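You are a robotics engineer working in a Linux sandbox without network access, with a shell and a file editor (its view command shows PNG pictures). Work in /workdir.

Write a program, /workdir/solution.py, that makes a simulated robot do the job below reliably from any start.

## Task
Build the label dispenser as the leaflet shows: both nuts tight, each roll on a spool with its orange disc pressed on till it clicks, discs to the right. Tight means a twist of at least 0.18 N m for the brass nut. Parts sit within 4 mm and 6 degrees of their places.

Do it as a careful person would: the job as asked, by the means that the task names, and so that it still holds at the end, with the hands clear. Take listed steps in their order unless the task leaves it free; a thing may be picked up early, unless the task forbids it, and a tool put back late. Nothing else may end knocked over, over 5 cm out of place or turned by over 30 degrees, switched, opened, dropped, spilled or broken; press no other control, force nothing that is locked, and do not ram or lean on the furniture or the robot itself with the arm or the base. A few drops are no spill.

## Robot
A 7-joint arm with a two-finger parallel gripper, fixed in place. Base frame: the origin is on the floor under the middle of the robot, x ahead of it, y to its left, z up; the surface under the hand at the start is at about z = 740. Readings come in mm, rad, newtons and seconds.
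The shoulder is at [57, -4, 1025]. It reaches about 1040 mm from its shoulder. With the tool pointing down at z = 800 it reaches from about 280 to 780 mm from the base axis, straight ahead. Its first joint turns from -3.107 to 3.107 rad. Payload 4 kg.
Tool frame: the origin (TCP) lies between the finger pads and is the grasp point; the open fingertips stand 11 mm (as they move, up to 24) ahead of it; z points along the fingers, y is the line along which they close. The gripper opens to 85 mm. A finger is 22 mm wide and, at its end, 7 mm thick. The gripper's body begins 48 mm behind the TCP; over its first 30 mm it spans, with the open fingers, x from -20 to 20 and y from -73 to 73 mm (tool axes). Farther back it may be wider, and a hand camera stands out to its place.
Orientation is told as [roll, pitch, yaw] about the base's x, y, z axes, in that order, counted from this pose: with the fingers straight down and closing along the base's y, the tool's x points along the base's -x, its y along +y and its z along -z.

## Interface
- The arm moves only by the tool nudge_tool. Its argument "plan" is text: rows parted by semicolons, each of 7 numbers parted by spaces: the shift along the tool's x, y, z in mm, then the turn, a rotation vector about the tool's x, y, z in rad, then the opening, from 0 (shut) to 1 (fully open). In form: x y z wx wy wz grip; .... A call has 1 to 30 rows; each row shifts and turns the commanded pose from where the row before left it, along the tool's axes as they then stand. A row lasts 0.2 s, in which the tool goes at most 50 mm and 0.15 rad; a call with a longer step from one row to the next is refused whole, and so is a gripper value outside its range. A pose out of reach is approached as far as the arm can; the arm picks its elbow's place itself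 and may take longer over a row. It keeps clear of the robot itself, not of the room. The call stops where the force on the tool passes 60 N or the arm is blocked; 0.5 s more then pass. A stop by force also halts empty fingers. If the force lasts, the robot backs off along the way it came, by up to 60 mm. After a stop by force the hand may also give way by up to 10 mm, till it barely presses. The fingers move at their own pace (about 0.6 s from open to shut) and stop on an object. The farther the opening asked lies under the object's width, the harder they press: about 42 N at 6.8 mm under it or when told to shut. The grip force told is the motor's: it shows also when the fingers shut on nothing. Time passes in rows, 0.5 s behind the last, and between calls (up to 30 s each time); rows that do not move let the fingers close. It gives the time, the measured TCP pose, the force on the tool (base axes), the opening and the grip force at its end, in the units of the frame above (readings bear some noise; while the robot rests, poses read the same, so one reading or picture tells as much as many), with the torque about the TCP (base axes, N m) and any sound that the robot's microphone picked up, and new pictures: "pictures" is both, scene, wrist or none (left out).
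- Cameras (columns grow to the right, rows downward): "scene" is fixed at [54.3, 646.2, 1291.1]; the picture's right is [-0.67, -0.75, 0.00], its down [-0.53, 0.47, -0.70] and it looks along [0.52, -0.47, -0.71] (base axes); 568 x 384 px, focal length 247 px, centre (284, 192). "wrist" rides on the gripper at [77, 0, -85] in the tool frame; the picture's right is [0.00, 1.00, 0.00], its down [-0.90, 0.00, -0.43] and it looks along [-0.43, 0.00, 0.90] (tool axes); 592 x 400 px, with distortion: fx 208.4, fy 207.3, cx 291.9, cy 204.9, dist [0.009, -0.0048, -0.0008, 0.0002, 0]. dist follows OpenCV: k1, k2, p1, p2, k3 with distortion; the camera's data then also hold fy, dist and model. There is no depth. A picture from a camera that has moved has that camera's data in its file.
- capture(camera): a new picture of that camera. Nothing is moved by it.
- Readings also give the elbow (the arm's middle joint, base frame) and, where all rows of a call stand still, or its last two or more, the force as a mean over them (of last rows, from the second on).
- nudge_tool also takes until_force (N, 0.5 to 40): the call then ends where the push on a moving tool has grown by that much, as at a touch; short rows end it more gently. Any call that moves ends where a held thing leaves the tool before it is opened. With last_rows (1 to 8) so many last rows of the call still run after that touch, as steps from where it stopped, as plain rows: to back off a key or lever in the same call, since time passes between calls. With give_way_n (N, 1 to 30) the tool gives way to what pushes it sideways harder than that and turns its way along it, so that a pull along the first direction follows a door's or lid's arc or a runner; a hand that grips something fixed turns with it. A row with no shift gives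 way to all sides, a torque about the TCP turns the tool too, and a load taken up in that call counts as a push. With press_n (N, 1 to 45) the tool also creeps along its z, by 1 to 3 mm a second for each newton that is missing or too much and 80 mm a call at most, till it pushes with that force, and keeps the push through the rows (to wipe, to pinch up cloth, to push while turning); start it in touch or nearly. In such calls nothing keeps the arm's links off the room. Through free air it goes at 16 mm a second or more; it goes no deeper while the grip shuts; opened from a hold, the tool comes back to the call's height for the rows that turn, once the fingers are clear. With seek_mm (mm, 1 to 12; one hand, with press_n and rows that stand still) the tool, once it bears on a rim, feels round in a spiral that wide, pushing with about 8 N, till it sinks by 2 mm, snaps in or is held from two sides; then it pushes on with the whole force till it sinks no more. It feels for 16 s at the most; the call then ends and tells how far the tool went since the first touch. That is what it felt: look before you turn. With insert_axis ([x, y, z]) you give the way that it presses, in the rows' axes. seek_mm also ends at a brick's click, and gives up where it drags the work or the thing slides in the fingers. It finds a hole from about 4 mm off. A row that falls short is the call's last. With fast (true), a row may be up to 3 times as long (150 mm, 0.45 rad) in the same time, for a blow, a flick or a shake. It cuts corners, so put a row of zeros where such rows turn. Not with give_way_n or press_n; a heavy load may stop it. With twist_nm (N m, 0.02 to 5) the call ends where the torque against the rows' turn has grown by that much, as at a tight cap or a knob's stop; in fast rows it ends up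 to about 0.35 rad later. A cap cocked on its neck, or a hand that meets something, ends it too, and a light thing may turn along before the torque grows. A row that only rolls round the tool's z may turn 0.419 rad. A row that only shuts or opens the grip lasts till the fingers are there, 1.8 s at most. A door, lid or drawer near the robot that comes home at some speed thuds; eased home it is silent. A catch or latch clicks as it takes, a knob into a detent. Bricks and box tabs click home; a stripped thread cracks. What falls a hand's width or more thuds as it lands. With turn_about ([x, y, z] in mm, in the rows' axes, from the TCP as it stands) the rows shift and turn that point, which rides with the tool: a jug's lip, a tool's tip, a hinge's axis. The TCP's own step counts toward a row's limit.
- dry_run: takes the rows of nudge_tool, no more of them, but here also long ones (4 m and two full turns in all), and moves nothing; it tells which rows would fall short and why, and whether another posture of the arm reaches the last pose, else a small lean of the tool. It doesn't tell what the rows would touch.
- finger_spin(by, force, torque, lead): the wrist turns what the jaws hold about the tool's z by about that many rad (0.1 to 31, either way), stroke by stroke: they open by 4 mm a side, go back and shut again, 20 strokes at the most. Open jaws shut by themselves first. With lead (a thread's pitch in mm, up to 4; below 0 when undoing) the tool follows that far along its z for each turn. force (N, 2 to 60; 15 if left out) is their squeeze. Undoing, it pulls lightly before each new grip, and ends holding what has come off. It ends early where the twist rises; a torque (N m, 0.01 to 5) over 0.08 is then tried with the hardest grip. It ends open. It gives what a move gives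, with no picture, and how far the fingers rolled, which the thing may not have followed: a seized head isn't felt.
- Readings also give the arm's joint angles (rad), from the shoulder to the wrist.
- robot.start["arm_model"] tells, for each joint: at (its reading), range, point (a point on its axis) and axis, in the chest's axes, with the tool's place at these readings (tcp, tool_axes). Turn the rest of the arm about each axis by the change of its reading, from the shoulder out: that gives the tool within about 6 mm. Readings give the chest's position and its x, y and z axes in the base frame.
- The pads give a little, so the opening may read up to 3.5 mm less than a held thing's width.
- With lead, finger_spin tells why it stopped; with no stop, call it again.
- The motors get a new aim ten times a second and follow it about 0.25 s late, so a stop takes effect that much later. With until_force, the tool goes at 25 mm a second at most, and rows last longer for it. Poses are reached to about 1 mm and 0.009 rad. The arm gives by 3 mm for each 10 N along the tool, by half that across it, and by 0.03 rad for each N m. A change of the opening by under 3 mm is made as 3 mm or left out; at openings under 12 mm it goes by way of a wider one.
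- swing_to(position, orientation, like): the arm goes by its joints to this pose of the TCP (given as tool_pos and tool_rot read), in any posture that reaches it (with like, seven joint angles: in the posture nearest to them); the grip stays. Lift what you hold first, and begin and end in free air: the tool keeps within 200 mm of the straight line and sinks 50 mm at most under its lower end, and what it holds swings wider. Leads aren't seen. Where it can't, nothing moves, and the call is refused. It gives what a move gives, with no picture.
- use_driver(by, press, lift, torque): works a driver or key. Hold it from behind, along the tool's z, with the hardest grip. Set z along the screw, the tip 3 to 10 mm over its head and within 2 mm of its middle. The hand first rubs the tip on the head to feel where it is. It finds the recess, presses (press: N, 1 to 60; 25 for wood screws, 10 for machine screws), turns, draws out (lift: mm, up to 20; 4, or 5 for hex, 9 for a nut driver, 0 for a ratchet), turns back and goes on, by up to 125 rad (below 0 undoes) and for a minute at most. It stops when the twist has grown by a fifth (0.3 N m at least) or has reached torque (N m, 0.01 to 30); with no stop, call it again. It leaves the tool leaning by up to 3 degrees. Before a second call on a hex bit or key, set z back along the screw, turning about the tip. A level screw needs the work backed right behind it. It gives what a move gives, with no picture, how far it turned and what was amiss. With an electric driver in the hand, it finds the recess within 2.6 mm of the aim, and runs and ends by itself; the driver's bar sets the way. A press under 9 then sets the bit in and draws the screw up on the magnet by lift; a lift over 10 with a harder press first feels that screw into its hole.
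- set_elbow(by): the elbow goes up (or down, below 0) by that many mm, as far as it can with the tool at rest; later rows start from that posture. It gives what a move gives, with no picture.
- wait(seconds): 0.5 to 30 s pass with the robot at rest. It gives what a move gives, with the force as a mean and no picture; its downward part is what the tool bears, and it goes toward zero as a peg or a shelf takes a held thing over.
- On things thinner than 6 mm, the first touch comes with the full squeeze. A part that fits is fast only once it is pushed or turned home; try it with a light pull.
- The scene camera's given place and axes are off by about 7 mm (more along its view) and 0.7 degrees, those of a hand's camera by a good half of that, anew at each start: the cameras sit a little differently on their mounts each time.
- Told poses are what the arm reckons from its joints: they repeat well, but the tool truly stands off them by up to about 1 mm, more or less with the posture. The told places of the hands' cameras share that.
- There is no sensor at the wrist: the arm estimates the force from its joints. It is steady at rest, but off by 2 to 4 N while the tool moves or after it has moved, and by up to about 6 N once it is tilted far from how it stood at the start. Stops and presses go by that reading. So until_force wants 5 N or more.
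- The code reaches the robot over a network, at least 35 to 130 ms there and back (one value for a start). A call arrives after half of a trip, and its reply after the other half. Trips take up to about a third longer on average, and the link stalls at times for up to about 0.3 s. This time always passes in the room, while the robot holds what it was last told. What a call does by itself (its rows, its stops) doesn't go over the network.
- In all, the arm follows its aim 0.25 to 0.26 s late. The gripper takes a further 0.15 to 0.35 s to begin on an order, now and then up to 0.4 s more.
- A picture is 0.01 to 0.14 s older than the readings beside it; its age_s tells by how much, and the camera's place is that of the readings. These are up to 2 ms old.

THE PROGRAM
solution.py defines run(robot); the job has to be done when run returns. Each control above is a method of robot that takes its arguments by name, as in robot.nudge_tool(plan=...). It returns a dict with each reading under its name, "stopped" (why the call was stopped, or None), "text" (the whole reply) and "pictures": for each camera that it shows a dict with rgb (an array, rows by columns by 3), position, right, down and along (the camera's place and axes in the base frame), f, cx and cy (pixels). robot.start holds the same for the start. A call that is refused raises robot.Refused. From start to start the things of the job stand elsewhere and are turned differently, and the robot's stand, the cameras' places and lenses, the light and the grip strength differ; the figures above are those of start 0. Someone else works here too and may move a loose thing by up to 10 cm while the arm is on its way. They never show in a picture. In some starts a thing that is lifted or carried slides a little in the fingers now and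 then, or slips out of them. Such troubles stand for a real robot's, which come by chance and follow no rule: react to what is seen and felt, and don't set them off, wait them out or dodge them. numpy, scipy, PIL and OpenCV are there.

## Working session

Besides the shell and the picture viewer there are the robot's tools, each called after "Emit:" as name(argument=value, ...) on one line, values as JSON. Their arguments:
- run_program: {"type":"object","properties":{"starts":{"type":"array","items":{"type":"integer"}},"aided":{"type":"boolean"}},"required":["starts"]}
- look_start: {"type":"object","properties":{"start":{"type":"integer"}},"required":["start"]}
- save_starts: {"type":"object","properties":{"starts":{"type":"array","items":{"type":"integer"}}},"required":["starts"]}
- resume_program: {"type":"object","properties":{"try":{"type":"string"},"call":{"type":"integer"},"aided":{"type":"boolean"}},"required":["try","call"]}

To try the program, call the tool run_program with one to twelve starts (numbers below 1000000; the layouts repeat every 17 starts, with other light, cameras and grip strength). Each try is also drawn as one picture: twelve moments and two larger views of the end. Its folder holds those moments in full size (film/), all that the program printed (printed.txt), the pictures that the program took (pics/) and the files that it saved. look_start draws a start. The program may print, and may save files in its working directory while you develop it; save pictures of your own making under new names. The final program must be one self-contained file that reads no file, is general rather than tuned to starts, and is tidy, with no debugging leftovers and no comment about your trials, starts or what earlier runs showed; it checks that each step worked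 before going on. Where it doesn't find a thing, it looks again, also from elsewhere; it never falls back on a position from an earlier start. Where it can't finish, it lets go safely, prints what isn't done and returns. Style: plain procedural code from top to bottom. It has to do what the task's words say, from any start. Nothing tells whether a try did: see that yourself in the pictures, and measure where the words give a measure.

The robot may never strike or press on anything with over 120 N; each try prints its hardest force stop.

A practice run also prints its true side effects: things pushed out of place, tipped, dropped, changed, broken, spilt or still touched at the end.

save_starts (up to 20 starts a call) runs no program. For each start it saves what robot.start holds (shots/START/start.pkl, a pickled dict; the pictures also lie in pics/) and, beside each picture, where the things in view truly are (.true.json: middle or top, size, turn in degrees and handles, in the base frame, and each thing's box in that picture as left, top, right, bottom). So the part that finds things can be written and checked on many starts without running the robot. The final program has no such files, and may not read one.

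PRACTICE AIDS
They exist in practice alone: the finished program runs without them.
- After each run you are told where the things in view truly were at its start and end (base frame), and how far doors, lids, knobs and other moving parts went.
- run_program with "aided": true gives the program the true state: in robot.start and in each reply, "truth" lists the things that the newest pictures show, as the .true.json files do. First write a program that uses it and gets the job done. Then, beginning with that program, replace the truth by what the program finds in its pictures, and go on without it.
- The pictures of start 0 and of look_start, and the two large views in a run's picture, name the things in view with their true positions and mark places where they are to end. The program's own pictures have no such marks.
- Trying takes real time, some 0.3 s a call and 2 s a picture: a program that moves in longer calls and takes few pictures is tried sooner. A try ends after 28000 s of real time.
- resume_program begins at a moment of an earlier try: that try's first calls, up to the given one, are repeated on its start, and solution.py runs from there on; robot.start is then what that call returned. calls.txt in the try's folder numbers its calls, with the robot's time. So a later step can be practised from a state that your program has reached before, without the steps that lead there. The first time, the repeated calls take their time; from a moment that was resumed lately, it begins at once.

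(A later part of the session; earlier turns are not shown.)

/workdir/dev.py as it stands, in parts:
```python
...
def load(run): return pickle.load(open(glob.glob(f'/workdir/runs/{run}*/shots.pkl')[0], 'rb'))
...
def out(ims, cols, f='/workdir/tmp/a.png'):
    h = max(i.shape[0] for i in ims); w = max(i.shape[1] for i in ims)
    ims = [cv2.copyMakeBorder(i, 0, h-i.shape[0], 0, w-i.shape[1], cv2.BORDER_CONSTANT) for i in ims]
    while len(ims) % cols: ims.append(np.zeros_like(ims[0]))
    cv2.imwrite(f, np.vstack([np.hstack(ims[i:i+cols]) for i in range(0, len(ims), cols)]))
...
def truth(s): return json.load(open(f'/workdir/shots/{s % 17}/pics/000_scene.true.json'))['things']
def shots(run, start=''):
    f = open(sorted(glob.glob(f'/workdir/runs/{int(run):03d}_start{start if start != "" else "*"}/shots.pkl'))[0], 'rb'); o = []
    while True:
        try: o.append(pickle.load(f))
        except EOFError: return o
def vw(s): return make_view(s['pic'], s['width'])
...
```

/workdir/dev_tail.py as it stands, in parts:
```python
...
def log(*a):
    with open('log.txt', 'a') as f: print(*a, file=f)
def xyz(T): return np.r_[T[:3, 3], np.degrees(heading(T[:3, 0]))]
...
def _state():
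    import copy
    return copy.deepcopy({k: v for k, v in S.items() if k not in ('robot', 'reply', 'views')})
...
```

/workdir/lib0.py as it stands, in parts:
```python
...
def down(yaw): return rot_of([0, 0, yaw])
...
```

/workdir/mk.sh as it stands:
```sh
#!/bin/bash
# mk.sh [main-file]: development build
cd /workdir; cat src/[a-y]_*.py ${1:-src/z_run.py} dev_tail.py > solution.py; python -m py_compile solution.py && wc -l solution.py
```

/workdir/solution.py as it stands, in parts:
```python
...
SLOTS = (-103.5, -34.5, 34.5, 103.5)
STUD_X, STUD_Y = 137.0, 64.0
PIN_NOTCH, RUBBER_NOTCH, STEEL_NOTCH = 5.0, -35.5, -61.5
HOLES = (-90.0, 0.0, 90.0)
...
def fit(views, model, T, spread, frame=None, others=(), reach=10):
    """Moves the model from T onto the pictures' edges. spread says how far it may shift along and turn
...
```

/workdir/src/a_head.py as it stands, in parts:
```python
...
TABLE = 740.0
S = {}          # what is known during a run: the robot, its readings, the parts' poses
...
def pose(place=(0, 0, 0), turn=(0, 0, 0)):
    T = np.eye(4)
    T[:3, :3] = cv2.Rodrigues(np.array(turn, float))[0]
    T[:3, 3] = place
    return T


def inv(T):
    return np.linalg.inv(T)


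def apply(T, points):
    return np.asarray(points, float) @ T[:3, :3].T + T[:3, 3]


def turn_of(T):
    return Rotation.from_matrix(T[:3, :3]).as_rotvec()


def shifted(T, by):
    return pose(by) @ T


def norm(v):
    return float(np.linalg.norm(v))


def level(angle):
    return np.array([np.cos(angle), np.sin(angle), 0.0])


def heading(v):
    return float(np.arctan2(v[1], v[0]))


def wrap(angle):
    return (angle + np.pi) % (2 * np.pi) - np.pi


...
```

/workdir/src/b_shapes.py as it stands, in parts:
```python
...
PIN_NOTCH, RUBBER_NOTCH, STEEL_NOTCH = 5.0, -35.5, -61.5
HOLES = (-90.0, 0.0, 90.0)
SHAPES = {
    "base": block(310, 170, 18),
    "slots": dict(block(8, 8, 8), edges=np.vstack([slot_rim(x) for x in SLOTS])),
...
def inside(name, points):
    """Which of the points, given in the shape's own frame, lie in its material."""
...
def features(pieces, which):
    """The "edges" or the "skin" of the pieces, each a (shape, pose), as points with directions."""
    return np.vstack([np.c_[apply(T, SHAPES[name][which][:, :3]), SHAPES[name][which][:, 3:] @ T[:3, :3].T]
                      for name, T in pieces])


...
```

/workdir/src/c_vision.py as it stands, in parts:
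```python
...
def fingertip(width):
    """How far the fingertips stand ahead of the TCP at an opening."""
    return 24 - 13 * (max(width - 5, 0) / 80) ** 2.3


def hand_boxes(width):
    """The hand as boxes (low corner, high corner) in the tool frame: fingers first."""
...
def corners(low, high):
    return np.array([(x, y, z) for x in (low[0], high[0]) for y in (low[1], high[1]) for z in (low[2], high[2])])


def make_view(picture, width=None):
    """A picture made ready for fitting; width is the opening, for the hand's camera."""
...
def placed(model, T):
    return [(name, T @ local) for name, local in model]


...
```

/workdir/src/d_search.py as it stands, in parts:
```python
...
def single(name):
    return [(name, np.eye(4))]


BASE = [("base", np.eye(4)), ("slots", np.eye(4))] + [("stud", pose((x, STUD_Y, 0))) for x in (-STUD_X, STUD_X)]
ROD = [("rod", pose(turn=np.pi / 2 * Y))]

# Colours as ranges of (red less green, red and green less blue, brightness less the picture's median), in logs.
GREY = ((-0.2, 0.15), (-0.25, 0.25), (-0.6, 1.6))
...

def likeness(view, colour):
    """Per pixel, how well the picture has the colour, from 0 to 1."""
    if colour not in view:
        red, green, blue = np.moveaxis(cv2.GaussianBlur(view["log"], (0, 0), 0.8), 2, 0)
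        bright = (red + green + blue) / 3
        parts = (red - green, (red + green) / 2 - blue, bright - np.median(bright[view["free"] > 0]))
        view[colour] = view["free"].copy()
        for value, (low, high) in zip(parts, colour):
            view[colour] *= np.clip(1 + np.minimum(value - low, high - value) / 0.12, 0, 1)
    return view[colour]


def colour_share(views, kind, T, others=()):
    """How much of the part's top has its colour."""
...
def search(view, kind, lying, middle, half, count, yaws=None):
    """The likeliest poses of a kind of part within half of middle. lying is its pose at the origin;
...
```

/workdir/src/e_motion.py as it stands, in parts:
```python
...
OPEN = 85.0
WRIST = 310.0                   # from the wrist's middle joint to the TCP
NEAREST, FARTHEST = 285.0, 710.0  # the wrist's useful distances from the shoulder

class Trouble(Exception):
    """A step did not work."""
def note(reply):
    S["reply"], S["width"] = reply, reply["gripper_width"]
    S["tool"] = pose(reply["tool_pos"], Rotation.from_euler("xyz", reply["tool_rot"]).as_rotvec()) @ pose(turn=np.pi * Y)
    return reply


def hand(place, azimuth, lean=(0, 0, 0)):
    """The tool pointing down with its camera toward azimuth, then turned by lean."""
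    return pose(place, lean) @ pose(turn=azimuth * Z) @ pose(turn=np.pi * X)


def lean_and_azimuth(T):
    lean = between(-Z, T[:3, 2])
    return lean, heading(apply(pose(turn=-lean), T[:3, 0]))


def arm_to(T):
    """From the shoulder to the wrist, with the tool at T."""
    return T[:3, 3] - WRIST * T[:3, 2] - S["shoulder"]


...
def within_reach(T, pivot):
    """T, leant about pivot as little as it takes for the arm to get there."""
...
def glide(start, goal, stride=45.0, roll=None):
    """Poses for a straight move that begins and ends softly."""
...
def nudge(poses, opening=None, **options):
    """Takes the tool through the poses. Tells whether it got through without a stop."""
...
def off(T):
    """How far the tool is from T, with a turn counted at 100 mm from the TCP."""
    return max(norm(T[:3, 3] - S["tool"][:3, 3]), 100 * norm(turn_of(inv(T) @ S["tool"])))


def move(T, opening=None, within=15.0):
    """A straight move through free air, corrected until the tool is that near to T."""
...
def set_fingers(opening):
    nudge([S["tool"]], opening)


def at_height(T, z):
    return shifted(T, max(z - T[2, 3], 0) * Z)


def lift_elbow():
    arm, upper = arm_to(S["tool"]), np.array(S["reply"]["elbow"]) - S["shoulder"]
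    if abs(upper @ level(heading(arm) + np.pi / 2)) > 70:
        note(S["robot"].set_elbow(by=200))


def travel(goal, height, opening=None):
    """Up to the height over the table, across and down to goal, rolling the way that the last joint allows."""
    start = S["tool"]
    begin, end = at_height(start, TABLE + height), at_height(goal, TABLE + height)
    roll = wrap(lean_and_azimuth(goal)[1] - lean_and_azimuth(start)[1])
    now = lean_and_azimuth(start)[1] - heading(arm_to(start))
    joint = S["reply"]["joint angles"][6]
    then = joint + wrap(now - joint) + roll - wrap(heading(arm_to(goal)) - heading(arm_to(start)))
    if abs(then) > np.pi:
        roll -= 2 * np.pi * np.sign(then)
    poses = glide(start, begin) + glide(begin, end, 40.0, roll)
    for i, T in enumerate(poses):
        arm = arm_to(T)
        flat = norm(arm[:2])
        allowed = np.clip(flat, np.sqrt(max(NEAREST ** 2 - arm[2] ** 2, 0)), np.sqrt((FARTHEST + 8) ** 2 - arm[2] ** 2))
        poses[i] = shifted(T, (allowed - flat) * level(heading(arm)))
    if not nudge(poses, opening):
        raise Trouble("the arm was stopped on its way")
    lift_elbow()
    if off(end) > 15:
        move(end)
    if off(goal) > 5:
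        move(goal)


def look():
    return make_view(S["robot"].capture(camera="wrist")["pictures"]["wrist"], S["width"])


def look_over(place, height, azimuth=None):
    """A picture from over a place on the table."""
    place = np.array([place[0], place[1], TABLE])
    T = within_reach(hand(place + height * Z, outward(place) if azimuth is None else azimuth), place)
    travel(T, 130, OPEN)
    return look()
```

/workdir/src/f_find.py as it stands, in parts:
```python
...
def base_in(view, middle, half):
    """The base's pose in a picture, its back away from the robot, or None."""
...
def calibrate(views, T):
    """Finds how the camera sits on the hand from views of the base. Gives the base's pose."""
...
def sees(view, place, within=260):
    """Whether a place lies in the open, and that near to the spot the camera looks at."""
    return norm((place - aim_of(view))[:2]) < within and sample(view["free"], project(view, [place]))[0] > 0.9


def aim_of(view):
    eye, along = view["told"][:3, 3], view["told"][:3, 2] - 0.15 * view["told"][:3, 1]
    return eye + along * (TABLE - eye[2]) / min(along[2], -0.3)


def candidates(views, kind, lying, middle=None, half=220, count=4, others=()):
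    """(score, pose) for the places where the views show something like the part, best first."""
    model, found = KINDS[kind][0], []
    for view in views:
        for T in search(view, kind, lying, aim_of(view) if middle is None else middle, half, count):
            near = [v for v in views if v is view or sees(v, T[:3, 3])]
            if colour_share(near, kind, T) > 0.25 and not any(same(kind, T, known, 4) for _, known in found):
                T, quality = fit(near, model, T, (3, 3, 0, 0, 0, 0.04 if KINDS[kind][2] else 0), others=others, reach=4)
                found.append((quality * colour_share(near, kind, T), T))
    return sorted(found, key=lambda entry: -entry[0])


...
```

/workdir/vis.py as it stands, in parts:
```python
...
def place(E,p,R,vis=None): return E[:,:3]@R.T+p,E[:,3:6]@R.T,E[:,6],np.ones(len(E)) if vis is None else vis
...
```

View /workdir/tmp/a.png

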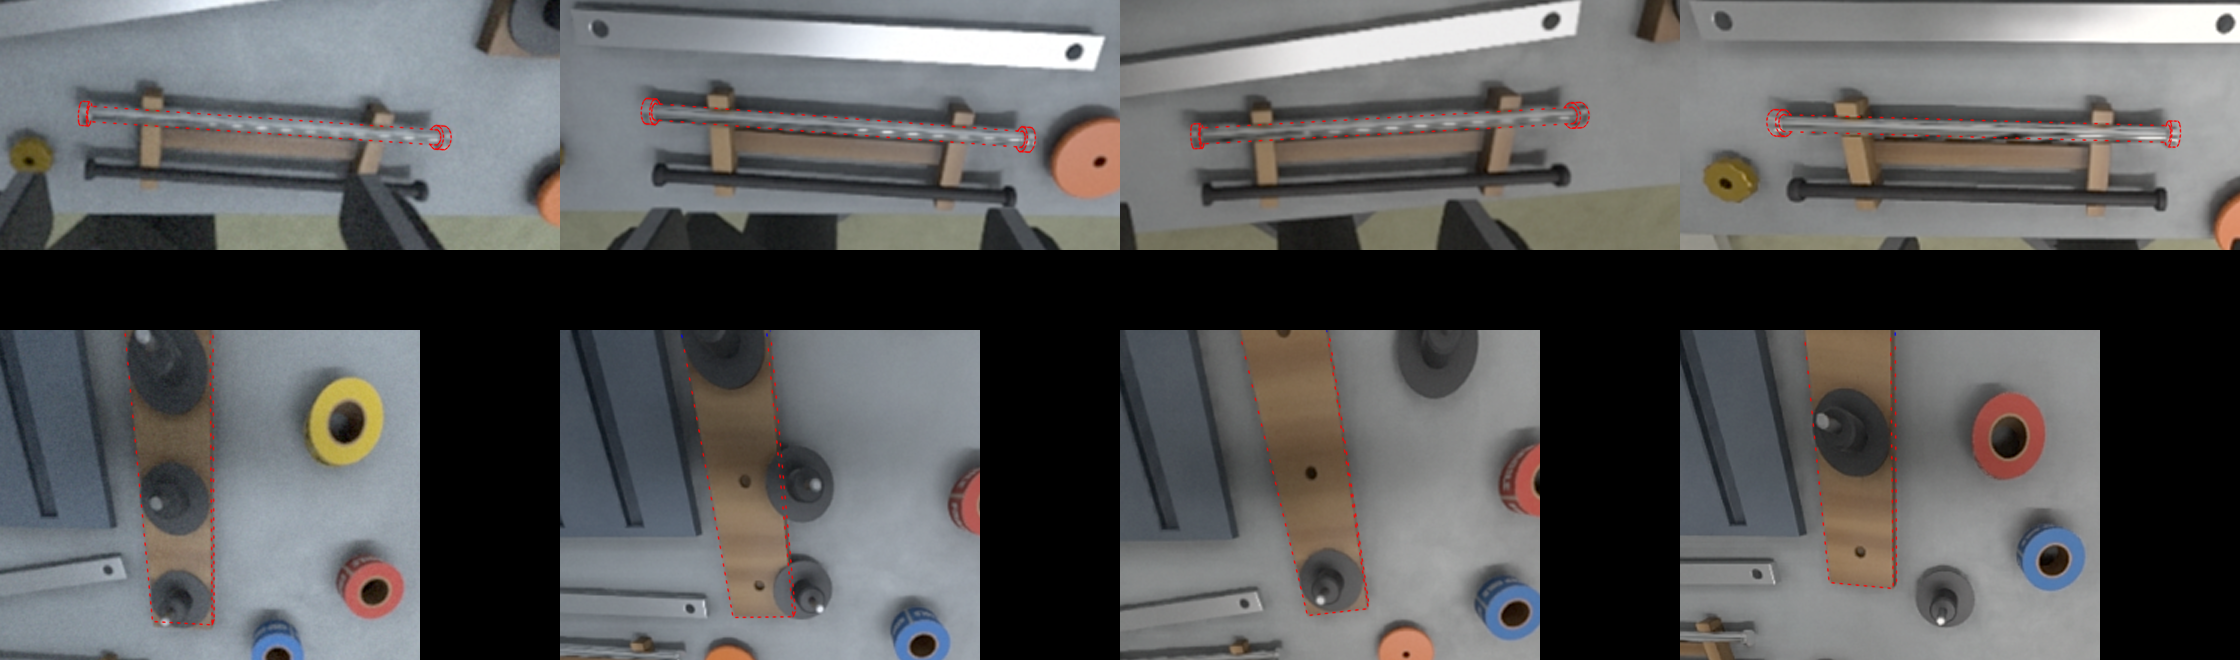

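```bash
cd /workdir && python - <<'E'
s=open('src/d_search.py').read()
a=s.index('# Colours as'); b=s.index('def likeness(')
s=s[:a]+'''RACK = [("rest", pose((x, 0, 0))) for x in (-75, 75)]
UNIT = [("spool", np.eye(4)), ("roll", pose(ROLL_SEAT * Z)), ("disc", pose(DISC_SEAT * Z))]

# Colours as ranges of (red less green, red and green less blue, brightness less the picture's median), in logs.
GREY = ((-0.15, 0.12), (-0.17, 0.2), (-0.3, 1.6))
BLACK = ((-0.17, 0.12), (-0.2, 0.17), (-3.0, -0.2))
WOOD = ((0.1, 0.38), (0.17, 0.62), (-1.0, 0.6))
ORANGE = ((0.38, 0.9), (0.42, 1.5), (-0.8, 0.7))

# Per kind: its model, its colour, and the angle after which it looks the same again (0: round).
KINDS = {
    "base": (BASE, ((-0.3, -0.02), (-0.45, -0.08), (-1.2, 0.4)), 2 * np.pi),
    "plate": (single("plate"), GREY, 2 * np.pi),
    "bar": (single("bar"), GREY, np.pi),
    "nut": (single("nut"), ((0.0, 0.35), (0.45, 1.6), (-1.1, 1.1)), 0),
    "rubber rod": (ROD, BLACK, np.pi),
    "steel rod": (ROD, GREY, np.pi),
    "rack": (RACK, WOOD, np.pi),
    "holder": (single("holder"), WOOD, np.pi),
    "spool": (single("spool"), BLACK, 0),
    "red roll": (single("roll"), ((0.52, 1.2), (0.25, 0.72), (-0.8, 0.6)), 0),
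    "yellow roll": (single("roll"), ((0.0, 0.35), (0.65, 1.7), (-0.7, 0.7)), 0),
    "blue roll": (single("roll"), ((-0.8, -0.12), (-1.1, -0.33), (-0.6, 0.7)), 0),
    "disc": (single("disc"), ORANGE, 0),
    "unit": (UNIT, ORANGE, 0),
}


'''+s[b:]
s=s.replace('ROD = [("rod", pose(turn=np.pi / 2 * Y))]\n\n','ROD = [("rod", pose(turn=np.pi / 2 * Y))]\n')
open('src/d_search.py','w').write(s)
s=open('src/b_shapes.py').read()
s=s.replace('HOLES = (-90.0, 0.0, 90.0)\n','''HOLES = (-90.0, 0.0, 90.0)
SLOT_FLOOR, HOLE_FLOOR, ROLL_SEAT, DISC_SEAT = 6.0, 7.0, 11.5, 40.2
''')
open('src/b_shapes.py','w').write(s)

s=open('src/f_find.py').read()
a=s.index('def candidates(')
s=s[:a]+'''def pieces_of(part):
    return placed(KINDS[part["kind"]][0], part["T"])


def around(place, but=None, within=260):
    """The pieces of the known parts near a place."""
    return [piece for part in S["parts"] if part is not but and part is not S["held"]
            for piece in pieces_of(part) if norm(piece[1][:3, 3] - place) < within]


def judge(views, kind, T, others, play=4.0, reach=5):
    """Fits a part that rests on something. Gives its pose and a score for its outline and colour."""
    model, _, period = KINDS[kind]
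    if kind == "spool":
        T, quality = fit(views, model, T, (play, play, 5, 0.33, 0.33, 0), pose(apply(T, 12 * Z)), others, 14)
        T, quality = fit(views, model, T, (2, 2, 2, 0.06, 0.06, 0), pose(apply(T, 12 * Z)), others, 4)
    else:
        spin = 0.01 * play if period or T[2, 2] < 0.9 else 0
        T, quality = fit(views, model, T, (play, play, 0, 0, 0, spin), others=others, reach=reach)
    return T, quality * colour_share(views, kind, T, others)


def clashes(kind, T, others):
    """Whether a part at T would lie in one of the other pieces."""
    skin = features(placed(KINDS[kind][0], T), "skin")
    deep = skin[:, :3] - 2.5 * skin[:, 3:]
    return any(inside(name, apply(inv(at), deep)).mean() > 0.03 for name, at in others)


def restings(kind):
    """The poses in which a loose part is laid out."""
    return [pose((TABLE + {"rubber rod": 17, "steel rod": 17, "spool": 4}.get(kind, 0)) * Z)]


def candidates(views, kind, count, but=None, middle=None, half=230):
    """(score, pose) for the free places where the views show something like the part, best first."""
    found, tried = [], []
    for view in views:
        for lying in restings(kind):
            for T in search(view, kind, lying, aim_of(view) if middle is None else middle, half, count + 2):
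                near = [v for v in views if v is view or sees(v, T[:3, 3])]
                others = around(T[:3, 3], but)
                if any(abs(inv(old) @ T - np.eye(4)).max() < 2 and old[:3, 0] @ T[:3, 0] > 0.99 for old in tried):
                    continue
                tried.append(T)
                if colour_share(near, kind, T, others) > 0.4 and not clashes(kind, T, others):
                    found.append(judge(near, kind, T, others)[::-1])
    return sorted(found, key=lambda entry: -entry[0])


def register(views, kind, count):
    """Adds parts of a kind that the views show to the known parts, up to count in all."""
    for score, T in candidates(views, kind, count):
        if len(parts(kind)) < count and score > SURE and not clashes(kind, T, around(T[:3, 3])):
            S["parts"].append(dict(kind=kind, T=T, done=False, score=score))


def parts(kind, done=None):
    return [part for part in S["parts"] if part["kind"] == kind and done in (None, part["done"])]


def find_steel_rod(views):
    """The bright rod is faint, so it is first sought on the rack, beside the rubber rod."""
    for rubber in parts("rubber rod"):
        tries = []
        for side in (-1, 1):
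            T = rubber["T"] @ pose(44 * side * Y)
            rack = rubber["T"] @ pose((0, 22 * side, -17))
            near = [view for view in views if sees(view, T[:3, 3])]
            tries.append((colour_share(near, "rack", rack, pieces_of(rubber) + placed(ROD, T)), T, rack, near))
        share, T, rack, near = max(tries, key=lambda entry: entry[0])
        if share > 0.5:
            S["parts"].append(dict(kind="rack", T=rack, done=True))
            T, score = judge(near, "steel rod", T, around(T[:3, 3]), 3.0)
            if score > 0.2:
                S["parts"].append(dict(kind="steel rod", T=T, done=False, score=score))


SURE = 0.4
WANTED = {"red roll": 1, "yellow roll": 1, "blue roll": 1, "disc": 3, "nut": 2, "spool": 3, "holder": 1,
          "plate": 4, "bar": 1, "rubber rod": 1, "steel rod": 1}


def take_stock(views):
    for kind, count in WANTED.items():
        if kind == "steel rod" and not parts("rack"):
            find_steel_rod(views)
        if len(parts(kind)) < count:
            register(views, kind, count)


'''
open('src/f_find.py','w').write(s)
E
cat > t7.py <<'E'
from dev import *
import sys
cal=pickle.load(open('tmp/cal10.pkl','rb')); names={'plate':'side plate','bar':'locking bar','nut':'brass nut','red roll':'red label roll','yellow roll':'yellow label roll','blue roll':'blue label roll'}
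for st in map(int,sys.argv[1:]):
    sh=shots(10,st); S.update(sh[0]['state']); B,S['mount']=cal[st]; S['held']=None
    V=[vw(s) for s in sh]; t=time.time(); S['parts']=[dict(kind='base',T=B,done=True)]
    take_stock([V[i] for i in (0,1,2,3,7,8)]); txt=''
    for kind in WANTED:
        tr=[np.array(t['centre']) for t in truth(st) if t['name']==names.get(kind,kind)]
        txt+=f' |{kind[:3]} '+' '.join('%d%s'%(100*p['score'],'' if not tr else '(%.0f)'%min(norm((apply(p['T'],(0,0,33*(kind=='spool')))-q)[:2+(kind=='spool')]) for q in tr))+('/%.0f'%np.degrees(np.arccos(min(1,p['T'][2,2]))) if kind=='spool' else '') for p in parts(kind))+' MISSING'*(len(parts(kind))<WANTED[kind])
    print(st,txt,round(time.time()-t)); pickle.dump(S['parts'],open(f'tmp/parts{st}.pkl','wb'))
E
export OMP_NUM_THREADS=1; python t7.py 17 19 20 21 23 24 > tmp/o1.txt & python t7.py 25 26 27 29 30 32 > tmp/o2.txt; wait; cat tmp/o1.txt tmp/o2.txt
```

```text
17  |red 81(0) |yel 70(1) |blu 89(1) |dis 78 64 59 |nut 72(2) 61(1) |spo 62(1)/0 55(1)/1 54(0)/0 |hol 69 |pla 63(1) 57(1) 57(2) 52(1) |bar 66(1) |rub 56(4) |ste 38(4) 13
19  |red 84(0) |yel 73(2) |blu 88(1) |dis 83 61 56 |nut 78(1) 74(1) |spo 67(1)/0 64(2)/1 59(1)/0 |hol 77 |pla 61(2) 59(1) 58(1) 56(1) |bar 66(1) |rub 59(1) |ste 48(2) 12
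20  |red 88(0) |yel 79(1) |blu 91(1) |dis 78 64 54 |nut 75(1) 70(1) |spo 68(1)/0 60(1)/0 47(5)/15 |hol 74 |pla 68(1) 60(2) 60(2) 57(1) |bar 86(1) |rub 69(1) |ste 41(3) 13
21  |red 89(1) |yel 64(1) |blu 87(1) |dis 83 64 56 |nut 71(1) 70(1) |spo 61(1)/1 61(1)/19 59(1)/21 |hol 79 |pla 74(1) 65(1) 60(1) 60(0) |bar 71(1) |rub 62(1) |ste 47(0) 13
23  |red 86(0) |yel 68(0) |blu 81(1) |dis 76 71 64 |nut 76(1) 70(1) |spo 60(0)/0 57(0)/1 53(0)/0 |hol 71 |pla 72(0) 57(1) 55(1) 51(1) |bar 83(0) |rub 60(1) |ste 40(1) 13
24  |red 85(0) |yel 58(1) |blu 93(0) |dis 77 63 55 |nut 70(1) 67(1) |spo 54(1)/1 51(3)/5 51(1)/0 |hol 77 |pla 59(1) 56(1) 52(1) 50(1) |bar 73(1) |rub 62(1) |ste 38(2) 13
25  |red 84(1) |yel 77(1) |blu 76(1) |dis 75 66 64 |nut 72(1) 72(1) |spo 64(0)/0 61(0)/0 55(1)/0 |hol 77 |pla 66(1) 61(1) 60(1) 59(1) |bar 77(0) |rub 59(1) |ste 41(1) 13
26  |red 83(0) |yel 63(0) |blu 83(0) |dis 72 68 53 |nut 65(0) 63(1) |spo 57(1)/0 55(2)/1 55(1)/1 |hol 79 |pla 57(1) 56(1) 55(0) MISSING |bar 83(0) |rub 66(0) |ste 37(2) 12
27  |red 89(0) |yel 64(1) |blu 80(1) |dis 76 62 58 |nut 79(1) 69(1) |spo 62(1)/2 58(1)/0 58(0)/20 |hol 85 |pla 64(1) 56(0) 55(0) 53(0) |bar 66(0) |rub 60(1) |ste 46(1) 12
29  |red 85(2) |yel 63(2) |blu 80(2) |dis 84 61 52 |nut 75(1) 73(1) |spo 62(2)/0 59(11)/11 59(2)/0 |hol 78 |pla 75(1) 63(2) 63(1) 55(2) |bar 78(2) |rub 67(2) |ste 44(2) 13
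30  |red 82(1) |yel 78(1) |blu 81(0) |dis 73 52 47 |nut 76(0) 74(1) |spo 67(1)/1 66(1)/1 60(1)/0 |hol 81 |pla 66(0) 65(1) 64(1) 64(1) |bar 86(0) |rub 61(0) |ste 48(0) 13
32  |red 89(1) |yel 70(1) |blu 75(1) |dis 79 71 58 |nut 72(1) 66(1) |spo 67(2)/1 61(1)/0 59(1)/1 |hol 78 |pla 65(1) 63(1) 59(1) 55(1) |bar 75(1) |rub 61(1) |ste 32(2) 13
```

```bash
cd /workdir && cat > src/g_grips.py <<'E'
# ---------------------------------------------------------------- choosing a grip

ROUND = np.arange(0, 2 * np.pi, np.pi / 24)

# Per kind: the width between the fingers, the room they get beside it, the height of the spot that they grip
# and the lowest they may reach (in the part's frame), the camera's azimuths, and the hand's tilts in degrees.
GRIPS = {
    "plate": (14.0, 9, 40, 21, (np.pi / 2, -np.pi / 2), (0, 10, 18, 26, 34, 42, 50)),
    "bar": (20.0, 10, 7, 2, (0, np.pi), (0, 10, 20)),
    "nut": (28.5, 10, 9.5, 2.5, ROUND, (0, 7, 14, 20)),
    "rod": (10.0, 10, 0, -6.5, (0, np.pi), (0, 12, 24)),
    "spool": (24.4, 12, 28, 15, ROUND, (0, 12, 24, 36, 46)),
    "roll": (51.6, 11, 27, 13, ROUND, (0, 12, 22, 32, 42, 50)),
    "disc": (58.0, 10, 14, 5, ROUND, (0, 8, 16, 24)),
    "unit": (51.6, 15, 28.5, 13.5, ROUND, (58, 62, 66)),
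}


def grip_data(part):
    return GRIPS[part["kind"].split()[-1]]


def grips(part):
    """(tilt, tool poses in the part's frame) for each set of grips that the part's symmetry makes alike."""
    width, _, spot, low, azimuths, tilts = grip_data(part)
    for tilt in np.radians(tilts):
        depth = (spot - low - 11 * np.sin(tilt)) / np.cos(tilt)
        alike = [hand(spot * Z, a, tilt * np.cross(level(a), Z)) @ pose((depth - fingertip(width)) * Z) for a in azimuths]
        for group in [alike] if KINDS[part["kind"]][2] < 4 else [[G] for G in alike]:
            yield tilt, group


def map_ground():
    """How far each 10 mm cell of the table lies from the ground between the robot and the job's parts.
    Whatever else stands on the table stands beyond that ground."""
    unknown = np.ones((260, 260), np.uint8)
    for part in S["parts"]:
        points = np.vstack([features(pieces_of(part), "edges")[:, :2], S["shoulder"][:2]])
        cv2.fillConvexPoly(unknown, cv2.convexHull(np.int32(points / 10 + 130)), 0)
    S["ground"] = 10 * cv2.distanceTransform(unknown, cv2.DIST_L2, 5)


def arm_strain(T):
    """How near the arm comes to its limits with the tool at T and the elbow up."""
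    arm = arm_to(T)
    reach = norm(arm)
    if not NEAREST <= reach <= FARTHEST + 1:
        return np.inf
    side = level(heading(arm) + np.pi / 2)
    forearm = apply(pose(turn=np.arccos((reach ** 2 + 314 ** 2 - 421 ** 2) / (2 * 314 * reach)) * side), arm / reach)
    bend = np.arccos(np.clip(forearm @ T[:3, 2], -1, 1))
    swivel = np.arctan2(T[:3, 2] @ side, T[:3, 2] @ np.cross(side, forearm))
    roll = abs(wrap(lean_and_azimuth(T)[1] - heading(arm)))
    return (0.3 * roll + 20 * max(roll - 2.2, 0) + 40 * max(bend - 1.8, 0) + 5 * max(0.35 - bend, 0)
            + 6 * max(abs(swivel) - 1.9, 0) + 0.02 * max(reach - 680, 0))


def obstacle_points(place, but):
    pieces = around(place, but, 400)
    points = np.vstack([features(pieces, "edges")[:, :3], features(pieces, "skin")[:, :3]]) if pieces else np.zeros((0, 3))
    points = points[(np.linalg.norm(points - place, axis=1) < 230) & (points[:, 2] > TABLE + 3)]
    return points[np.unique(np.int32(points // 4), axis=0, return_index=True)[1]]


def room(T, opening, points):
    """The least gap between the points and the hand as it is lowered to T."""
    boxes = np.array(hand_boxes(opening), np.float32)
    tips = np.vstack([apply(T, corners(*box)) for box in boxes])
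    points = points[points[:, 2] > tips[:, 2].min() - 12]
    local = np.float32(np.vstack([apply(inv(T), points - rise * Z) for rise in (0, 15, 35)]))
    gaps = [20.0, tips[64:, 2].min() - TABLE - 3]
    for i, (low, high) in enumerate(boxes):
        outside = np.maximum(low - local, local - high)
        outside = outside[outside.max(1) < 20]
        if len(outside):
            gap = np.linalg.norm(np.maximum(outside, 0), axis=1) + np.minimum(outside.max(1), 0)
            gaps.append(gap.min() - (3 if i >= 8 else 0))
    return min(gaps)


def exposure(T):
    """How far the hand reaches out over unknown ground, low down."""
    tips = np.vstack([apply(T, corners(*box)) for box in hand_boxes(40)[3:]])
    cells = np.clip(np.int32(tips[:, :2] / 10 + 130), 0, 259)
    return max(0, (S["ground"][cells[:, 1], cells[:, 0]] - 0.4 * (tips[:, 2] - TABLE)).max())


def easiest(tools, opening, points, pivot=None):
    """(cost, index) of the easiest of the tool poses. With a pivot, the hand may lean about it to get there."""
    rough = []
    for T in tools:
        leant = T if pivot is None else within_reach(T, pivot)
        rough.append((arm_strain(leant) + 40 * norm(turn_of(inv(T) @ leant)) + 0.08 * exposure(leant), leant))
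    best = (np.inf, 0)
    for index in np.argsort([cost for cost, _ in rough]):
        cost, T = rough[index]
        if cost < best[0]:
            gap = room(T, opening, points)
            best = min(best, (cost + (12 * np.exp(-gap / 3) if gap > 0 else 25 - 3 * gap), index))
    return best


def choose_grip(part, aim):
    """(cost, grip, grips alike) for taking the part from where it is to aim."""
    width, spare = grip_data(part)[:2]
    here, there = obstacle_points(part["T"][:3, 3], part), obstacle_points(aim[:3, 3], part)
    best = (np.inf, None, None)
    for tilt, alike in grips(part):
        cost = 3 * (tilt - np.radians(grip_data(part)[5][0]))
        if cost < best[0]:
            taking, index = easiest([part["T"] @ G for G in alike], width + spare, here)
            if cost + taking < best[0]:
                cost += taking + easiest([aim @ G for G in alike], width + 6, there, aim[:3, 3])[0]
                if cost < best[0]:
                    best = (cost, alike[index], alike)
    return best


E
cat > t9.py <<'E'
from dev import *
import sys
for st in map(int,sys.argv[1:]):
    sh=shots(10,st); S.update(sh[0]['state']); S['held']=None; S['parts']=pickle.load(open(f'tmp/parts{st}.pkl','rb')); map_ground(); t=time.time()
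    B=parts('base')[0]['T']; txt=''
    def do(ps,aim,tag):
        global txt
        c=[(choose_grip(p,aim),p) for p in ps]
        if not c: return
        (cost,G,alike),p=min(c,key=lambda e:e[0][0])
        if G is None: txt+=f' {tag}:NONE'; return p
        w,sp=grip_data(p)[:2]; T=p['T']@G; lean,az=lean_and_azimuth(T)
        i=easiest([aim@g for g in alike],w+6,obstacle_points(aim[:3,3],p),aim[:3,3])[1]; U=within_reach(aim@alike[i],aim[:3,3])
        if cost>3 or tag[0]=='U': txt+=' %s:%.0f(t%.0f a%.0f g%.0f/%.0f x%.0f/%.0f l%.0f)'%(tag,cost,np.degrees(norm(lean)),np.degrees(wrap(az-heading(B[:3,0]))),room(T,w+sp,obstacle_points(p['T'][:3,3],p)),room(U,w+6,obstacle_points(aim[:3,3],p)),exposure(T),exposure(U),np.degrees(norm(turn_of(inv(U)@aim@alike[i]))))
        p['T']=aim; p['done']=True; return p
    for u in SLOTS[::-1]: do(parts('plate',False),B@pose((u,0,SLOT_FLOOR)),'P')
    do(parts('bar'),B@pose((0,STUD_Y,19.5)),'B')
    for u in (-137,137): do(parts('nut',False),B@pose((u,STUD_Y,31.5)),'N')
    do(parts('rubber rod'),B@pose((0,RUBBER_NOTCH,32.7)),'R'); do(parts('steel rod'),B@pose((0,STEEL_NOTCH,32.7)),'St')
    H=parts('holder')[0]['T']; holes=sorted([H@pose((x,0,HOLE_FLOOR)) for x in HOLES],key=lambda T:norm(T[:2,3]))
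    for p in parts('spool'): p['done']=min(norm(p['T'][:3,3]-h[:3,3]) for h in holes)<5
    for h in holes:
        if all(norm(p['T'][:3,3]-h[:3,3])>5 for p in parts('spool')): do(parts('spool',False),h,'Sp')
    for h,col,u in zip(holes,('red','yellow','blue'),(-69,0,69)):
        sp=min(parts('spool'),key=lambda p:norm(p['T'][:3,3]-h[:3,3]))
        r=do(parts(col+' roll'),h@pose(ROLL_SEAT*Z),col[0]); d=do(parts('disc',False),h@pose(DISC_SEAT*Z),'D')
        S['parts']=[p for p in S['parts'] if not any(p is q for q in (sp,r,d))]+[dict(kind='unit',T=h,done=False)]
        do(parts('unit',False),B@pose((u-32.5,PIN_NOTCH,52),np.pi/2*Y),'U')
    print(st,txt,round(time.time()-t))
E
export OMP_NUM_THREADS=1; python t9.py 17 19 20 21 23 24 > tmp/o1.txt & python t9.py 25 26 27 29 30 32 > tmp/o2.txt; wait; cat tmp/o1.txt tmp/o2.txt
```

```text
17  P:3(t10 a78 g6/9 x0/0 l0) P:32(t18 a83 g-2/10 x0/0 l0) B:5(t0 a9 g20/4 x0/5 l0) St:10(t0 a-4 g20/1 x0/0 l0) U:3(t62 a20 g7/8 x0/0 l0) U:4(t58 a110 g7/6 x6/0 l0) U:4(t62 a110 g8/8 x15/0 l0) 7
19  P:6(t26 a94 g4/10 x0/0 l0) B:8(t0 a6 g20/3 x0/4 l3) N:4(t14 a173 g20/5 x0/0 l0) N:4(t20 a158 g18/4 x4/0 l0) St:10(t0 a2 g20/1 x0/0 l0) U:5(t58 a0 g8/6 x0/0 l1) y:3(t32 a60 g20/16 x14/0 l0) U:7(t58 a128 g7/3 x3/0 l0) U:9(t58 a105 g8/2 x6/0 l0) 9
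20  P:6(t18 a86 g3/10 x0/0 l0) B:10(t10 a179 g5/2 x0/6 l0) N:4(t0 a88 g20/8 x20/6 l0) St:10(t0 a6 g20/1 x0/0 l0) U:3(t62 a18 g7/8 x0/0 l0) U:3(t58 a26 g7/6 x0/0 l0) U:4(t58 a108 g7/6 x8/0 l0) 8
21  B:5(t0 a-3 g17/4 x0/5 l0) N:4(t0 a22 g20/8 x18/6 l0) St:10(t0 a-4 g20/1 x0/0 l0) U:3(t66 a8 g7/9 x0/0 l0) U:4(t58 a105 g8/6 x16/0 l0) U:3(t62 a105 g7/8 x0/0 l0) 11
23  P:3(t18 a97 g20/10 x16/0 l0) B:5(t0 a178 g9/4 x0/5 l0) N:4(t0 a28 g18/8 x14/6 l0) St:10(t0 a-177 g20/1 x0/0 l0) U:3(t62 a20 g7/8 x0/0 l0) U:5(t58 a35 g5/6 x0/0 l0) U:4(t58 a117 g7/6 x8/0 l0) 7
24  P:5(t18 a95 g5/10 x0/0 l0) P:29(t0 a89 g-1/9 x19/0 l0) P:10(t18 a79 g2/10 x0/0 l0) B:5(t0 a177 g20/4 x0/9 l0) R:47(t24 a-8 g14/-6 x0/0 l0) St:11(t12 a-8 g20/1 x0/0 l0) U:3(t62 a16 g7/8 x0/0 l0) U:3(t62 a106 g7/8 x0/0 l0) U:3(t62 a113 g8/8 x9/0 l0) 8
25  P:12(t26 a87 g1/10 x0/0 l0) B:5(t0 a3 g13/4 x0/5 l0) St:9(t12 a-179 g20/2 x0/0 l0) U:3(t62 a23 g7/8 x0/0 l0) U:5(t58 a105 g8/6 x26/0 l0) U:3(t62 a120 g7/8 x5/0 l0) 7
26  P:3(t0 a92 g20/9 x29/0 l0) P:3(t10 a90 g5/9 x0/0 l0) B:6(t0 a2 g20/4 x27/0 l0) N:4(t7 a152 g17/8 x25/0 l0) St:10(t0 a-174 g20/1 x0/0 l0) U:3(t66 a12 g7/9 x0/0 l0) U:9(t58 a109 g5/7 x46/0 l0) U:3(t58 a117 g7/6 x0/0 l0) 7
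27  P:5(t26 a101 g11/10 x23/0 l0) B:7(t0 a-173 g11/3 x0/4 l1) N:4(t14 a163 g19/4 x0/0 l0) N:3(t0 a28 g20/8 x8/0 l0) St:10(t0 a-177 g20/1 x0/0 l0) Sp:3(t16 a96 g13/8 x0/0 l0) U:3(t58 a6 g8/6 x0/0 l0) U:3(t58 a118 g7/7 x0/0 l0) U:3(t58 a118 g7/6 x0/0 l0) 9
29  P:7(t42 a84 g20/9 x27/0 l0) B:7(t0 a-179 g5/4 x0/5 l0) St:10(t0 a179 g20/1 x0/0 l0) Sp:5(t18 a81 g5/8 x6/0 l0) U:3(t62 a40 g7/8 x0/0 l0) U:5(t58 a115 g8/6 x2/0 l0) U:3(t62 a122 g7/8 x3/0 l0) 9
30  P:3(t26 a91 g8/10 x0/0 l0) P:6(t26 a90 g6/10 x23/0 l0) B:11(t0 a179 g5/3 x0/3 l3) N:4(t14 a74 g20/5 x0/0 l0) N:5(t14 a156 g15/4 x14/0 l0) St:10(t0 a4 g20/1 x0/0 l0) Sp:4(t36 a73 g20/8 x10/0 l0) U:5(t58 a3 g8/6 x0/0 l1) U:7(t58 a26 g8/3 x0/0 l0) U:8(t62 a108 g7/2 x3/0 l1) 9
32  B:5(t0 a2 g17/4 x0/11 l0) N:3(t0 a30 g13/8 x8/6 l0) St:10(t0 a172 g20/1 x0/0 l0) U:3(t58 a-0 g8/6 x0/0 l0) U:4(t58 a30 g7/6 x0/0 l0) U:4(t58 a112 g7/6 x2/0 l0) 7
```

```bash
cd /workdir && python - <<'E'
s=open('src/g_grips.py').read()
a=s.index('# Per kind: the width'); b=s.index('def map_ground')
s=s[:a]+'''# Per kind: the width between the fingers, the room they get beside it, the spot that they grip (toward the camera,
# up) and the lowest they may reach in the part's frame, the camera's azimuths, and the hand's tilts in degrees.
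GRIPS = {
    "plate": (14.0, 9, (0, 44), 29, (np.pi / 2, -np.pi / 2), (0, 10, 18, 26, 34, 42, 50)),
    "bar": (20.0, 10, (10, 8), 1.8, (0, np.pi), (20,)),
    "nut": (28.5, 10, (0, 9.5), 2.5, ROUND, (0, 7, 14, 20)),
    "rod": (10.0, 10, (4, 0), -7.5, (0, np.pi), (14, 22)),
    "spool": (24.4, 12, (0, 28), 15, ROUND, (0, 12, 24, 36, 46)),
    "roll": (51.6, 11, (0, 27), 13, ROUND, (0, 12, 22, 32, 42, 50)),
    "disc": (58.0, 10, (0, 14), 5, ROUND, (0, 8, 16, 24)),
    "unit": (51.6, 15, (0, 28.5), 13.5, ROUND, (58, 62, 66)),
}


def grip_data(part):
    return GRIPS[part["kind"].split()[-1]]


def grips(part):
    """Tool poses in the part's frame, in sets that the part's symmetry makes alike."""
    width, _, (out, up), low, azimuths, tilts = grip_data(part)
    for tilt in np.radians(tilts):
        depth = (up - low - 11 * np.sin(tilt)) / np.cos(tilt)
        alike = [hand(out * level(a) + up * Z, a, tilt * np.cross(level(a), Z)) @ pose((depth - fingertip(width)) * Z)
                 for a in azimuths]
        if "rod" in part["kind"]:
            alike = [pose(turn=roll * X) @ G for G in alike for roll in (0, -0.12, 0.12, -0.24, 0.24)]
        yield from [[G] for G in alike] if part["kind"] == "plate" else [alike]


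'''+s[b:]
s=s.replace('''    roll = abs(wrap(lean_and_azimuth(T)[1] - heading(arm)))
    return (0.3 * roll''','''    lean, azimuth = lean_and_azimuth(T)
    roll = abs(wrap(azimuth - heading(arm)))
    return (1.5 * norm(lean) + 0.3 * roll''')
a=s.index('    for tilt, alike in grips(part):')
s=s[:a]+'''    for alike in grips(part):
        cost, index = easiest([part["T"] @ G for G in alike], width + spare, here)
        if cost < best[0]:
            cost += easiest([aim @ G for G in alike], width + 4, there, aim[:3, 3])[0]
            if cost < best[0]:
                best = (cost, alike[index], alike)
    return best


'''
open('src/g_grips.py','w').write(s)

s=open('src/e_motion.py').read()
s=s.replace('285.0, 710.0','262.0, 710.0').replace('''WRIST = 310.0 ''','''OVERHEAD = TABLE + 95           # above all the job's parts
WRIST = 310.0 ''')
a=s.index('def at_height('); b=s.index('def lift_elbow')
s=s[:a]+'''def overhead(T):
    """T, raised until the hand and what it holds pass over everything."""
    points = [corners(*box) for box in hand_boxes(S["opening"])]
    if S["held"]:
        points.append(features(placed(KINDS[S["held"]["kind"]][0], S["in hand"]), "edges")[:, :3])
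    return shifted(T, max(OVERHEAD - apply(T, np.vstack(points))[:, 2].min(), 0) * Z)


'''+s[b:]
s=s.replace('def travel(goal, height, opening=None):','def travel(goal, opening=None):').replace('Up to the height over the table, across','Up, across')
s=s.replace('at_height(start, TABLE + height), at_height(goal, TABLE + height)','overhead(start), overhead(goal)')
s=s.replace('glide(start, begin) + glide(begin, end, 40.0, roll)','glide(start, begin, 25.0) + [overhead(T) for T in glide(begin, end, 40.0, roll)]')
s=s.replace('travel(T, 130, OPEN)','travel(T, None if S["held"] else OPEN)')
s=s.replace('''    if off(goal) > 5:
        move(goal)
''','''    if off(goal) > 5:
        move(goal)


def lower(T, beyond=0.0, step=2.5, force=6):
    """Sinks slowly to T and a little beyond, stopping at a touch. Gives the height left above T."""
    nudge(glide(S["tool"], shifted(T, -beyond * Z), step), until_force=force)
    return S["tool"][2, 3] - T[2, 3]


def rise(by, opening=None):
    move(shifted(S["tool"], by * Z), opening, within=25)
''')
open('src/e_motion.py','w').write(s)
E
cat > src/h_skills.py <<'E'
# ---------------------------------------------------------------- keeping track

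def base():
    return S["parts"][0]["T"]


def follow_base(view):
    """Brings the base's pose, and that of all that is built on it, up to date."""
    old = base()
    built = [part for part in S["parts"] if part.get("built")]
    model = BASE + [(name, inv(old) @ T) for part in built for name, T in pieces_of(part)]
    others = pieces_of(S["held"]) if S["held"] else ()
    new, quality = fit([view], model, old, (3, 3, 0, 0, 0, 0.015), others=others, reach=8)
    log('base', xyz(new) - xyz(old), round(quality, 2))
    if quality < 0.3:
        raise Trouble("the base is not where it was")
    for part in [S["parts"][0], *built]:
        part["T"] = new @ inv(old) @ part["T"]


def seen_again(view, part):
    """Fits a loose part where it was, or else seeks it close by. Tells whether the view shows it."""
    kind, place = part["kind"], part["T"][:3, 3]
    T, score = judge([view], kind, part["T"], around(place, part))
    log('again', kind, xyz(T) - xyz(part['T']), round(score, 2))
    if score < (0.25 if kind == "steel rod" else SURE):
        score, T = (candidates([view], kind, 1, part, place, 130) or [(0, None)])[0]
        log('sought', round(score, 2), None if T is None else xyz(T))
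        if score < SURE:
            return False
    part["T"] = T
    return True


def vantage(part, grip):
    """A pose for looking at a part, turned as the grip is."""
    length = np.ptp(features(KINDS[part["kind"]][0], "edges")[:, :3], axis=0).max()
    T = part["T"] @ grip @ pose((-20, 0, -45 - 0.3 * length))
    return within_reach(overhead(T), part["T"][:3, 3])


# ---------------------------------------------------------------- taking and placing

def take(part, aim):
    """Looks at the part, grips it in a way that suits its aim, and lifts it."""
    width, spare = grip_data(part)[:2]
    for _ in range(4):
        cost, grip, alike = choose_grip(part, aim)
        log('take', part['kind'], xyz(part['T']), 'cost', round(cost, 1))
        if grip is None:
            raise Trouble(f"the {part['kind']} is out of reach")
        before = part["T"]
        travel(vantage(part, grip), OPEN)
        if not seen_again(look(), part):
            raise Trouble(f"the {part['kind']} is not where it was")
        if norm((part["T"] - before)[:3, 3]) < 4 and norm(turn_of(inv(before) @ part["T"])) < 0.08:
            break
    T = part["T"] @ grip
    top = obstacle_points(T[:3, 3], None)
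    top = top[np.linalg.norm(top[:, :2] - T[:2, 3], axis=1) < 70, 2].max()
    above = shifted(T, (top + 6 - apply(T, corners(*hand_boxes(width)[0]))[:, 2].min()) * Z)
    move(overhead(T), width + spare)
    move(above, within=1.0)
    left = lower(T, step=5)
    log('left', round(left, 1), 'off', round(off(T), 1))
    if left > 2.5:
        raise Trouble(f"the fingers met something at the {part['kind']}")
    set_fingers(0)
    if not width - 5 < S["width"] < width + 2:
        raise Trouble(f"the {part['kind']} is not between the fingers")
    S.update({"held": part, "grip": grip, "alike": alike, "in hand": inv(grip), "gripped width": S["width"]})


def feel_in_hand(view):
    """Measures how the held part sits between the fingers."""
    part, tool = S["held"], view["tool"]
    T, model = tool @ S["in hand"], KINDS[part["kind"]][0]
    spot = tool @ pose((fingertip(S["width"]) - 10) * Z)
    new, quality = fit([view], model, T, (3, 1, 3, 0, 0.06, 0.01), spot, reach=8)
    change = inv(spot) @ new @ inv(T) @ spot
    log('in hand', part['kind'], change[:3, 3], np.degrees(turn_of(change)), round(quality, 2))
    part["T"], S["in hand"] = new, inv(tool) @ new


def bring(aim, gap, follow):
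    """Carries the held part to gap above aim(), checks part and place by picture, and lines them up.
    Gives the tool's pose with the part at its aim."""
    part = S["held"]
    points = obstacle_points(aim()[:3, 3], part)
    index = easiest([aim() @ G for G in S["alike"]], S["width"] + 6, points, aim()[:3, 3])[1]
    twin = S["alike"][index] @ inv(S["grip"])

    def seat():
        return within_reach(aim() @ twin @ inv(S["in hand"]), aim()[:3, 3])

    travel(shifted(seat(), (gap + 12) * Z))
    view = look()
    feel_in_hand(view)
    follow(view)
    move(shifted(seat(), gap * Z), within=0.5)
    return seat()


def let_go(spare=6):
    """Opens the fingers a little and draws them up and clear."""
    part = S["held"]
    part["T"] = S["tool"] @ S["in hand"]
    set_fingers(grip_data(part)[0] + spare)
    S["held"] = None
    rise(35)


def confirm(part, aim, within=3.0):
    """Checks by picture that the part lies at its aim."""
    T = overhead(S["tool"] @ pose((-20, 0, -25)))
    travel(within_reach(T, aim[:3, 3]), OPEN)
    view = look()
    model = KINDS[part["kind"]][0]
    T, quality = fit([view], model, aim, (4, 4, 4, 0.03, 0.03, 0.03), others=around(aim[:3, 3], part), reach=8)
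    log('confirm', part['kind'], (inv(aim) @ T)[:3, 3], np.degrees(turn_of(inv(aim) @ T)), round(quality, 2))
    part["T"] = aim


def build_in(part, place, gap):
    """Takes a part and sets it down at its place in the base's frame."""
    def aim():
        return base() @ place

    take(part, aim())
    seat = bring(aim, gap, follow_base)
    left = lower(seat, 4.0)
    log('seated', part['kind'], round(left, 2))
    let_go()
    confirm(part, aim())
    part.update(done=True, built=True)


E
cat > src/y_start.py <<'E'
# ---------------------------------------------------------------- the job

def survey():
    """Finds the base, sets up the hand's camera on it, and takes stock of the parts around it."""
    B = base_in(make_view(S["robot"].start["pictures"]["scene"]), (400, 100), 800)
    back, views = heading(B[:3, 1]), []
    for x, y, height, turn in ((0, -20, 220, 0), (-270, 20, 200, 0), (-240, -200, 170, 0), (0, -180, 170, 0),
                               (-40, 0, 140, 1.5), (40, 0, 140, -1.5), (290, 50, 220, 0), (290, -130, 220, 0)):
        views.append(look_over(apply(B, (x, y, 0)), height, back + turn))
    B = base_in(views[0], B[:3, 3], 80)
    B = calibrate(views, pose((*B[:2, 3], TABLE), heading(B[:3, 0]) * Z))
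    S["parts"] = [dict(kind="base", T=B, done=True)]
    take_stock(views)
    map_ground()
    log('mount', S['mount'][:3, 3], np.degrees(turn_of(S['mount'])), [(p['kind'], round(p.get('score', 0), 2)) for p in S['parts']])


def begin(robot):
    S.update(robot=robot, mount=np.eye(4), opening=OPEN, held=None, parts=[])
    note(robot.start)
    joints = robot.start["arm_model"]["point"]
    S["shoulder"] = np.array(robot.start["chest position"]) + (*joints[0][:2], joints[1][2])


def handiest(kind, aim):
    return min(parts(kind, False), key=lambda part: choose_grip(part, aim)[0])


E
cat >> dev_tail.py <<'E'
def keep(name):
    _pickle.dump(_state(), open(name + '.pkl', 'wb')); log('KEPT', name, 'after call', S['robot'].n)
def restore(robot, path):
    S.update(_pickle.load(open(path, 'rb'))); S['robot'] = robot
    note(robot.start if 'tool_pos' in robot.start else robot.wait(seconds=0.5))
E
cat > x2.py <<'E'
def run(robot):
    begin(robot); survey(); keep('surveyed')
    for x in SLOTS[::-1]:
        place = pose((x, 0, SLOT_FLOOR))
        build_in(handiest("plate", base() @ place), place, 18 - SLOT_FLOOR + 5)
    keep('plates')
    build_in(parts("bar")[0], pose((0, STUD_Y, SLOT_FLOOR + 13.5)), 30)
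    keep('bar')
E
./mk.sh x2.py
```

```text
1102 solution.py
```

Emit:
run_program(starts=[17], aided=true)

```text
start 17: the program ran to its end; ended at 169 s after 109 calls; force stops 0; side effects: none; picture: runs/011_start17/film.png
truly, at the start (base frame, mm): dispenser base middle [469.0, 405.0, 763.0], turned -45.0 degrees; side plate middle [187.0, 609.0, 769.0], turned -41.0 degrees; side plate middle [239.0, 585.0, 769.0], turned -57.0 degrees; side plate middle [288.0, 559.0, 769.0], turned -45.0 degrees; side plate middle [312.0, 528.0, 769.0], turned -52.0 degrees; locking bar middle [371.0, 298.0, 746.0], turned -36.0 degrees; steel rod middle [339.0, 210.0, 757.0], turned 41.0 degrees; rubber rod middle [306.0, 181.0, 757.0], turned 41.0 degrees; spool middle [510.0, 150.0, 780.0], turned -48.0 degrees; red label roll middle [649.0, 35.0, 760.0], turned 129.0 degrees; spool middle [576.0, 210.0, 780.0], turned -48.0 degrees; yellow label roll middle [709.0, 153.0, 760.0], turned 80.0 degrees; spool middle [643.0, 270.0, 780.0], turned -48.0 degrees; blue label roll middle [540.0, 46.0, 760.0], turned 162.0 degrees; brass nut middle [38.0, 452.0, 747.0], turned 39.0 degrees; brass nut middle [204.0, 301.0, 747.0], turned -89.0 degrees
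truly, at the end (base frame, mm): dispenser base middle [469.0, 405.0, 763.0], turned -45.0 degrees; side plate middle [494.0, 381.0, 777.0], turned -45.0 degrees; side plate middle [542.0, 332.0, 777.0], turned -45.0 degrees; side plate middle [445.0, 429.0, 777.0], turned -45.0 degrees; side plate middle [397.0, 479.0, 777.0], turned -45.0 degrees; locking bar middle [515.0, 449.0, 768.0], turned 135.0 degrees; steel rod middle [339.0, 210.0, 757.0], turned 41.0 degrees; rubber rod middle [306.0, 181.0, 757.0], turned 41.0 degrees; spool middle [510.0, 150.0, 780.0], turned -48.0 degrees; red label roll middle [649.0, 35.0, 760.0], turned 129.0 degrees; spool middle [576.0, 210.0, 780.0], turned -48.0 degrees; yellow label roll middle [709.0, 153.0, 760.0], turned 80.0 degrees; spool middle [643.0, 270.0, 780.0], turned -48.0 degrees; blue label roll middle [540.0, 46.0, 760.0], turned 162.0 degrees; brass nut middle [38.0, 452.0, 747.0], turned 39.0 degrees; brass nut middle [204.0, 301.0, 747.0], turned -89.0 degrees
```

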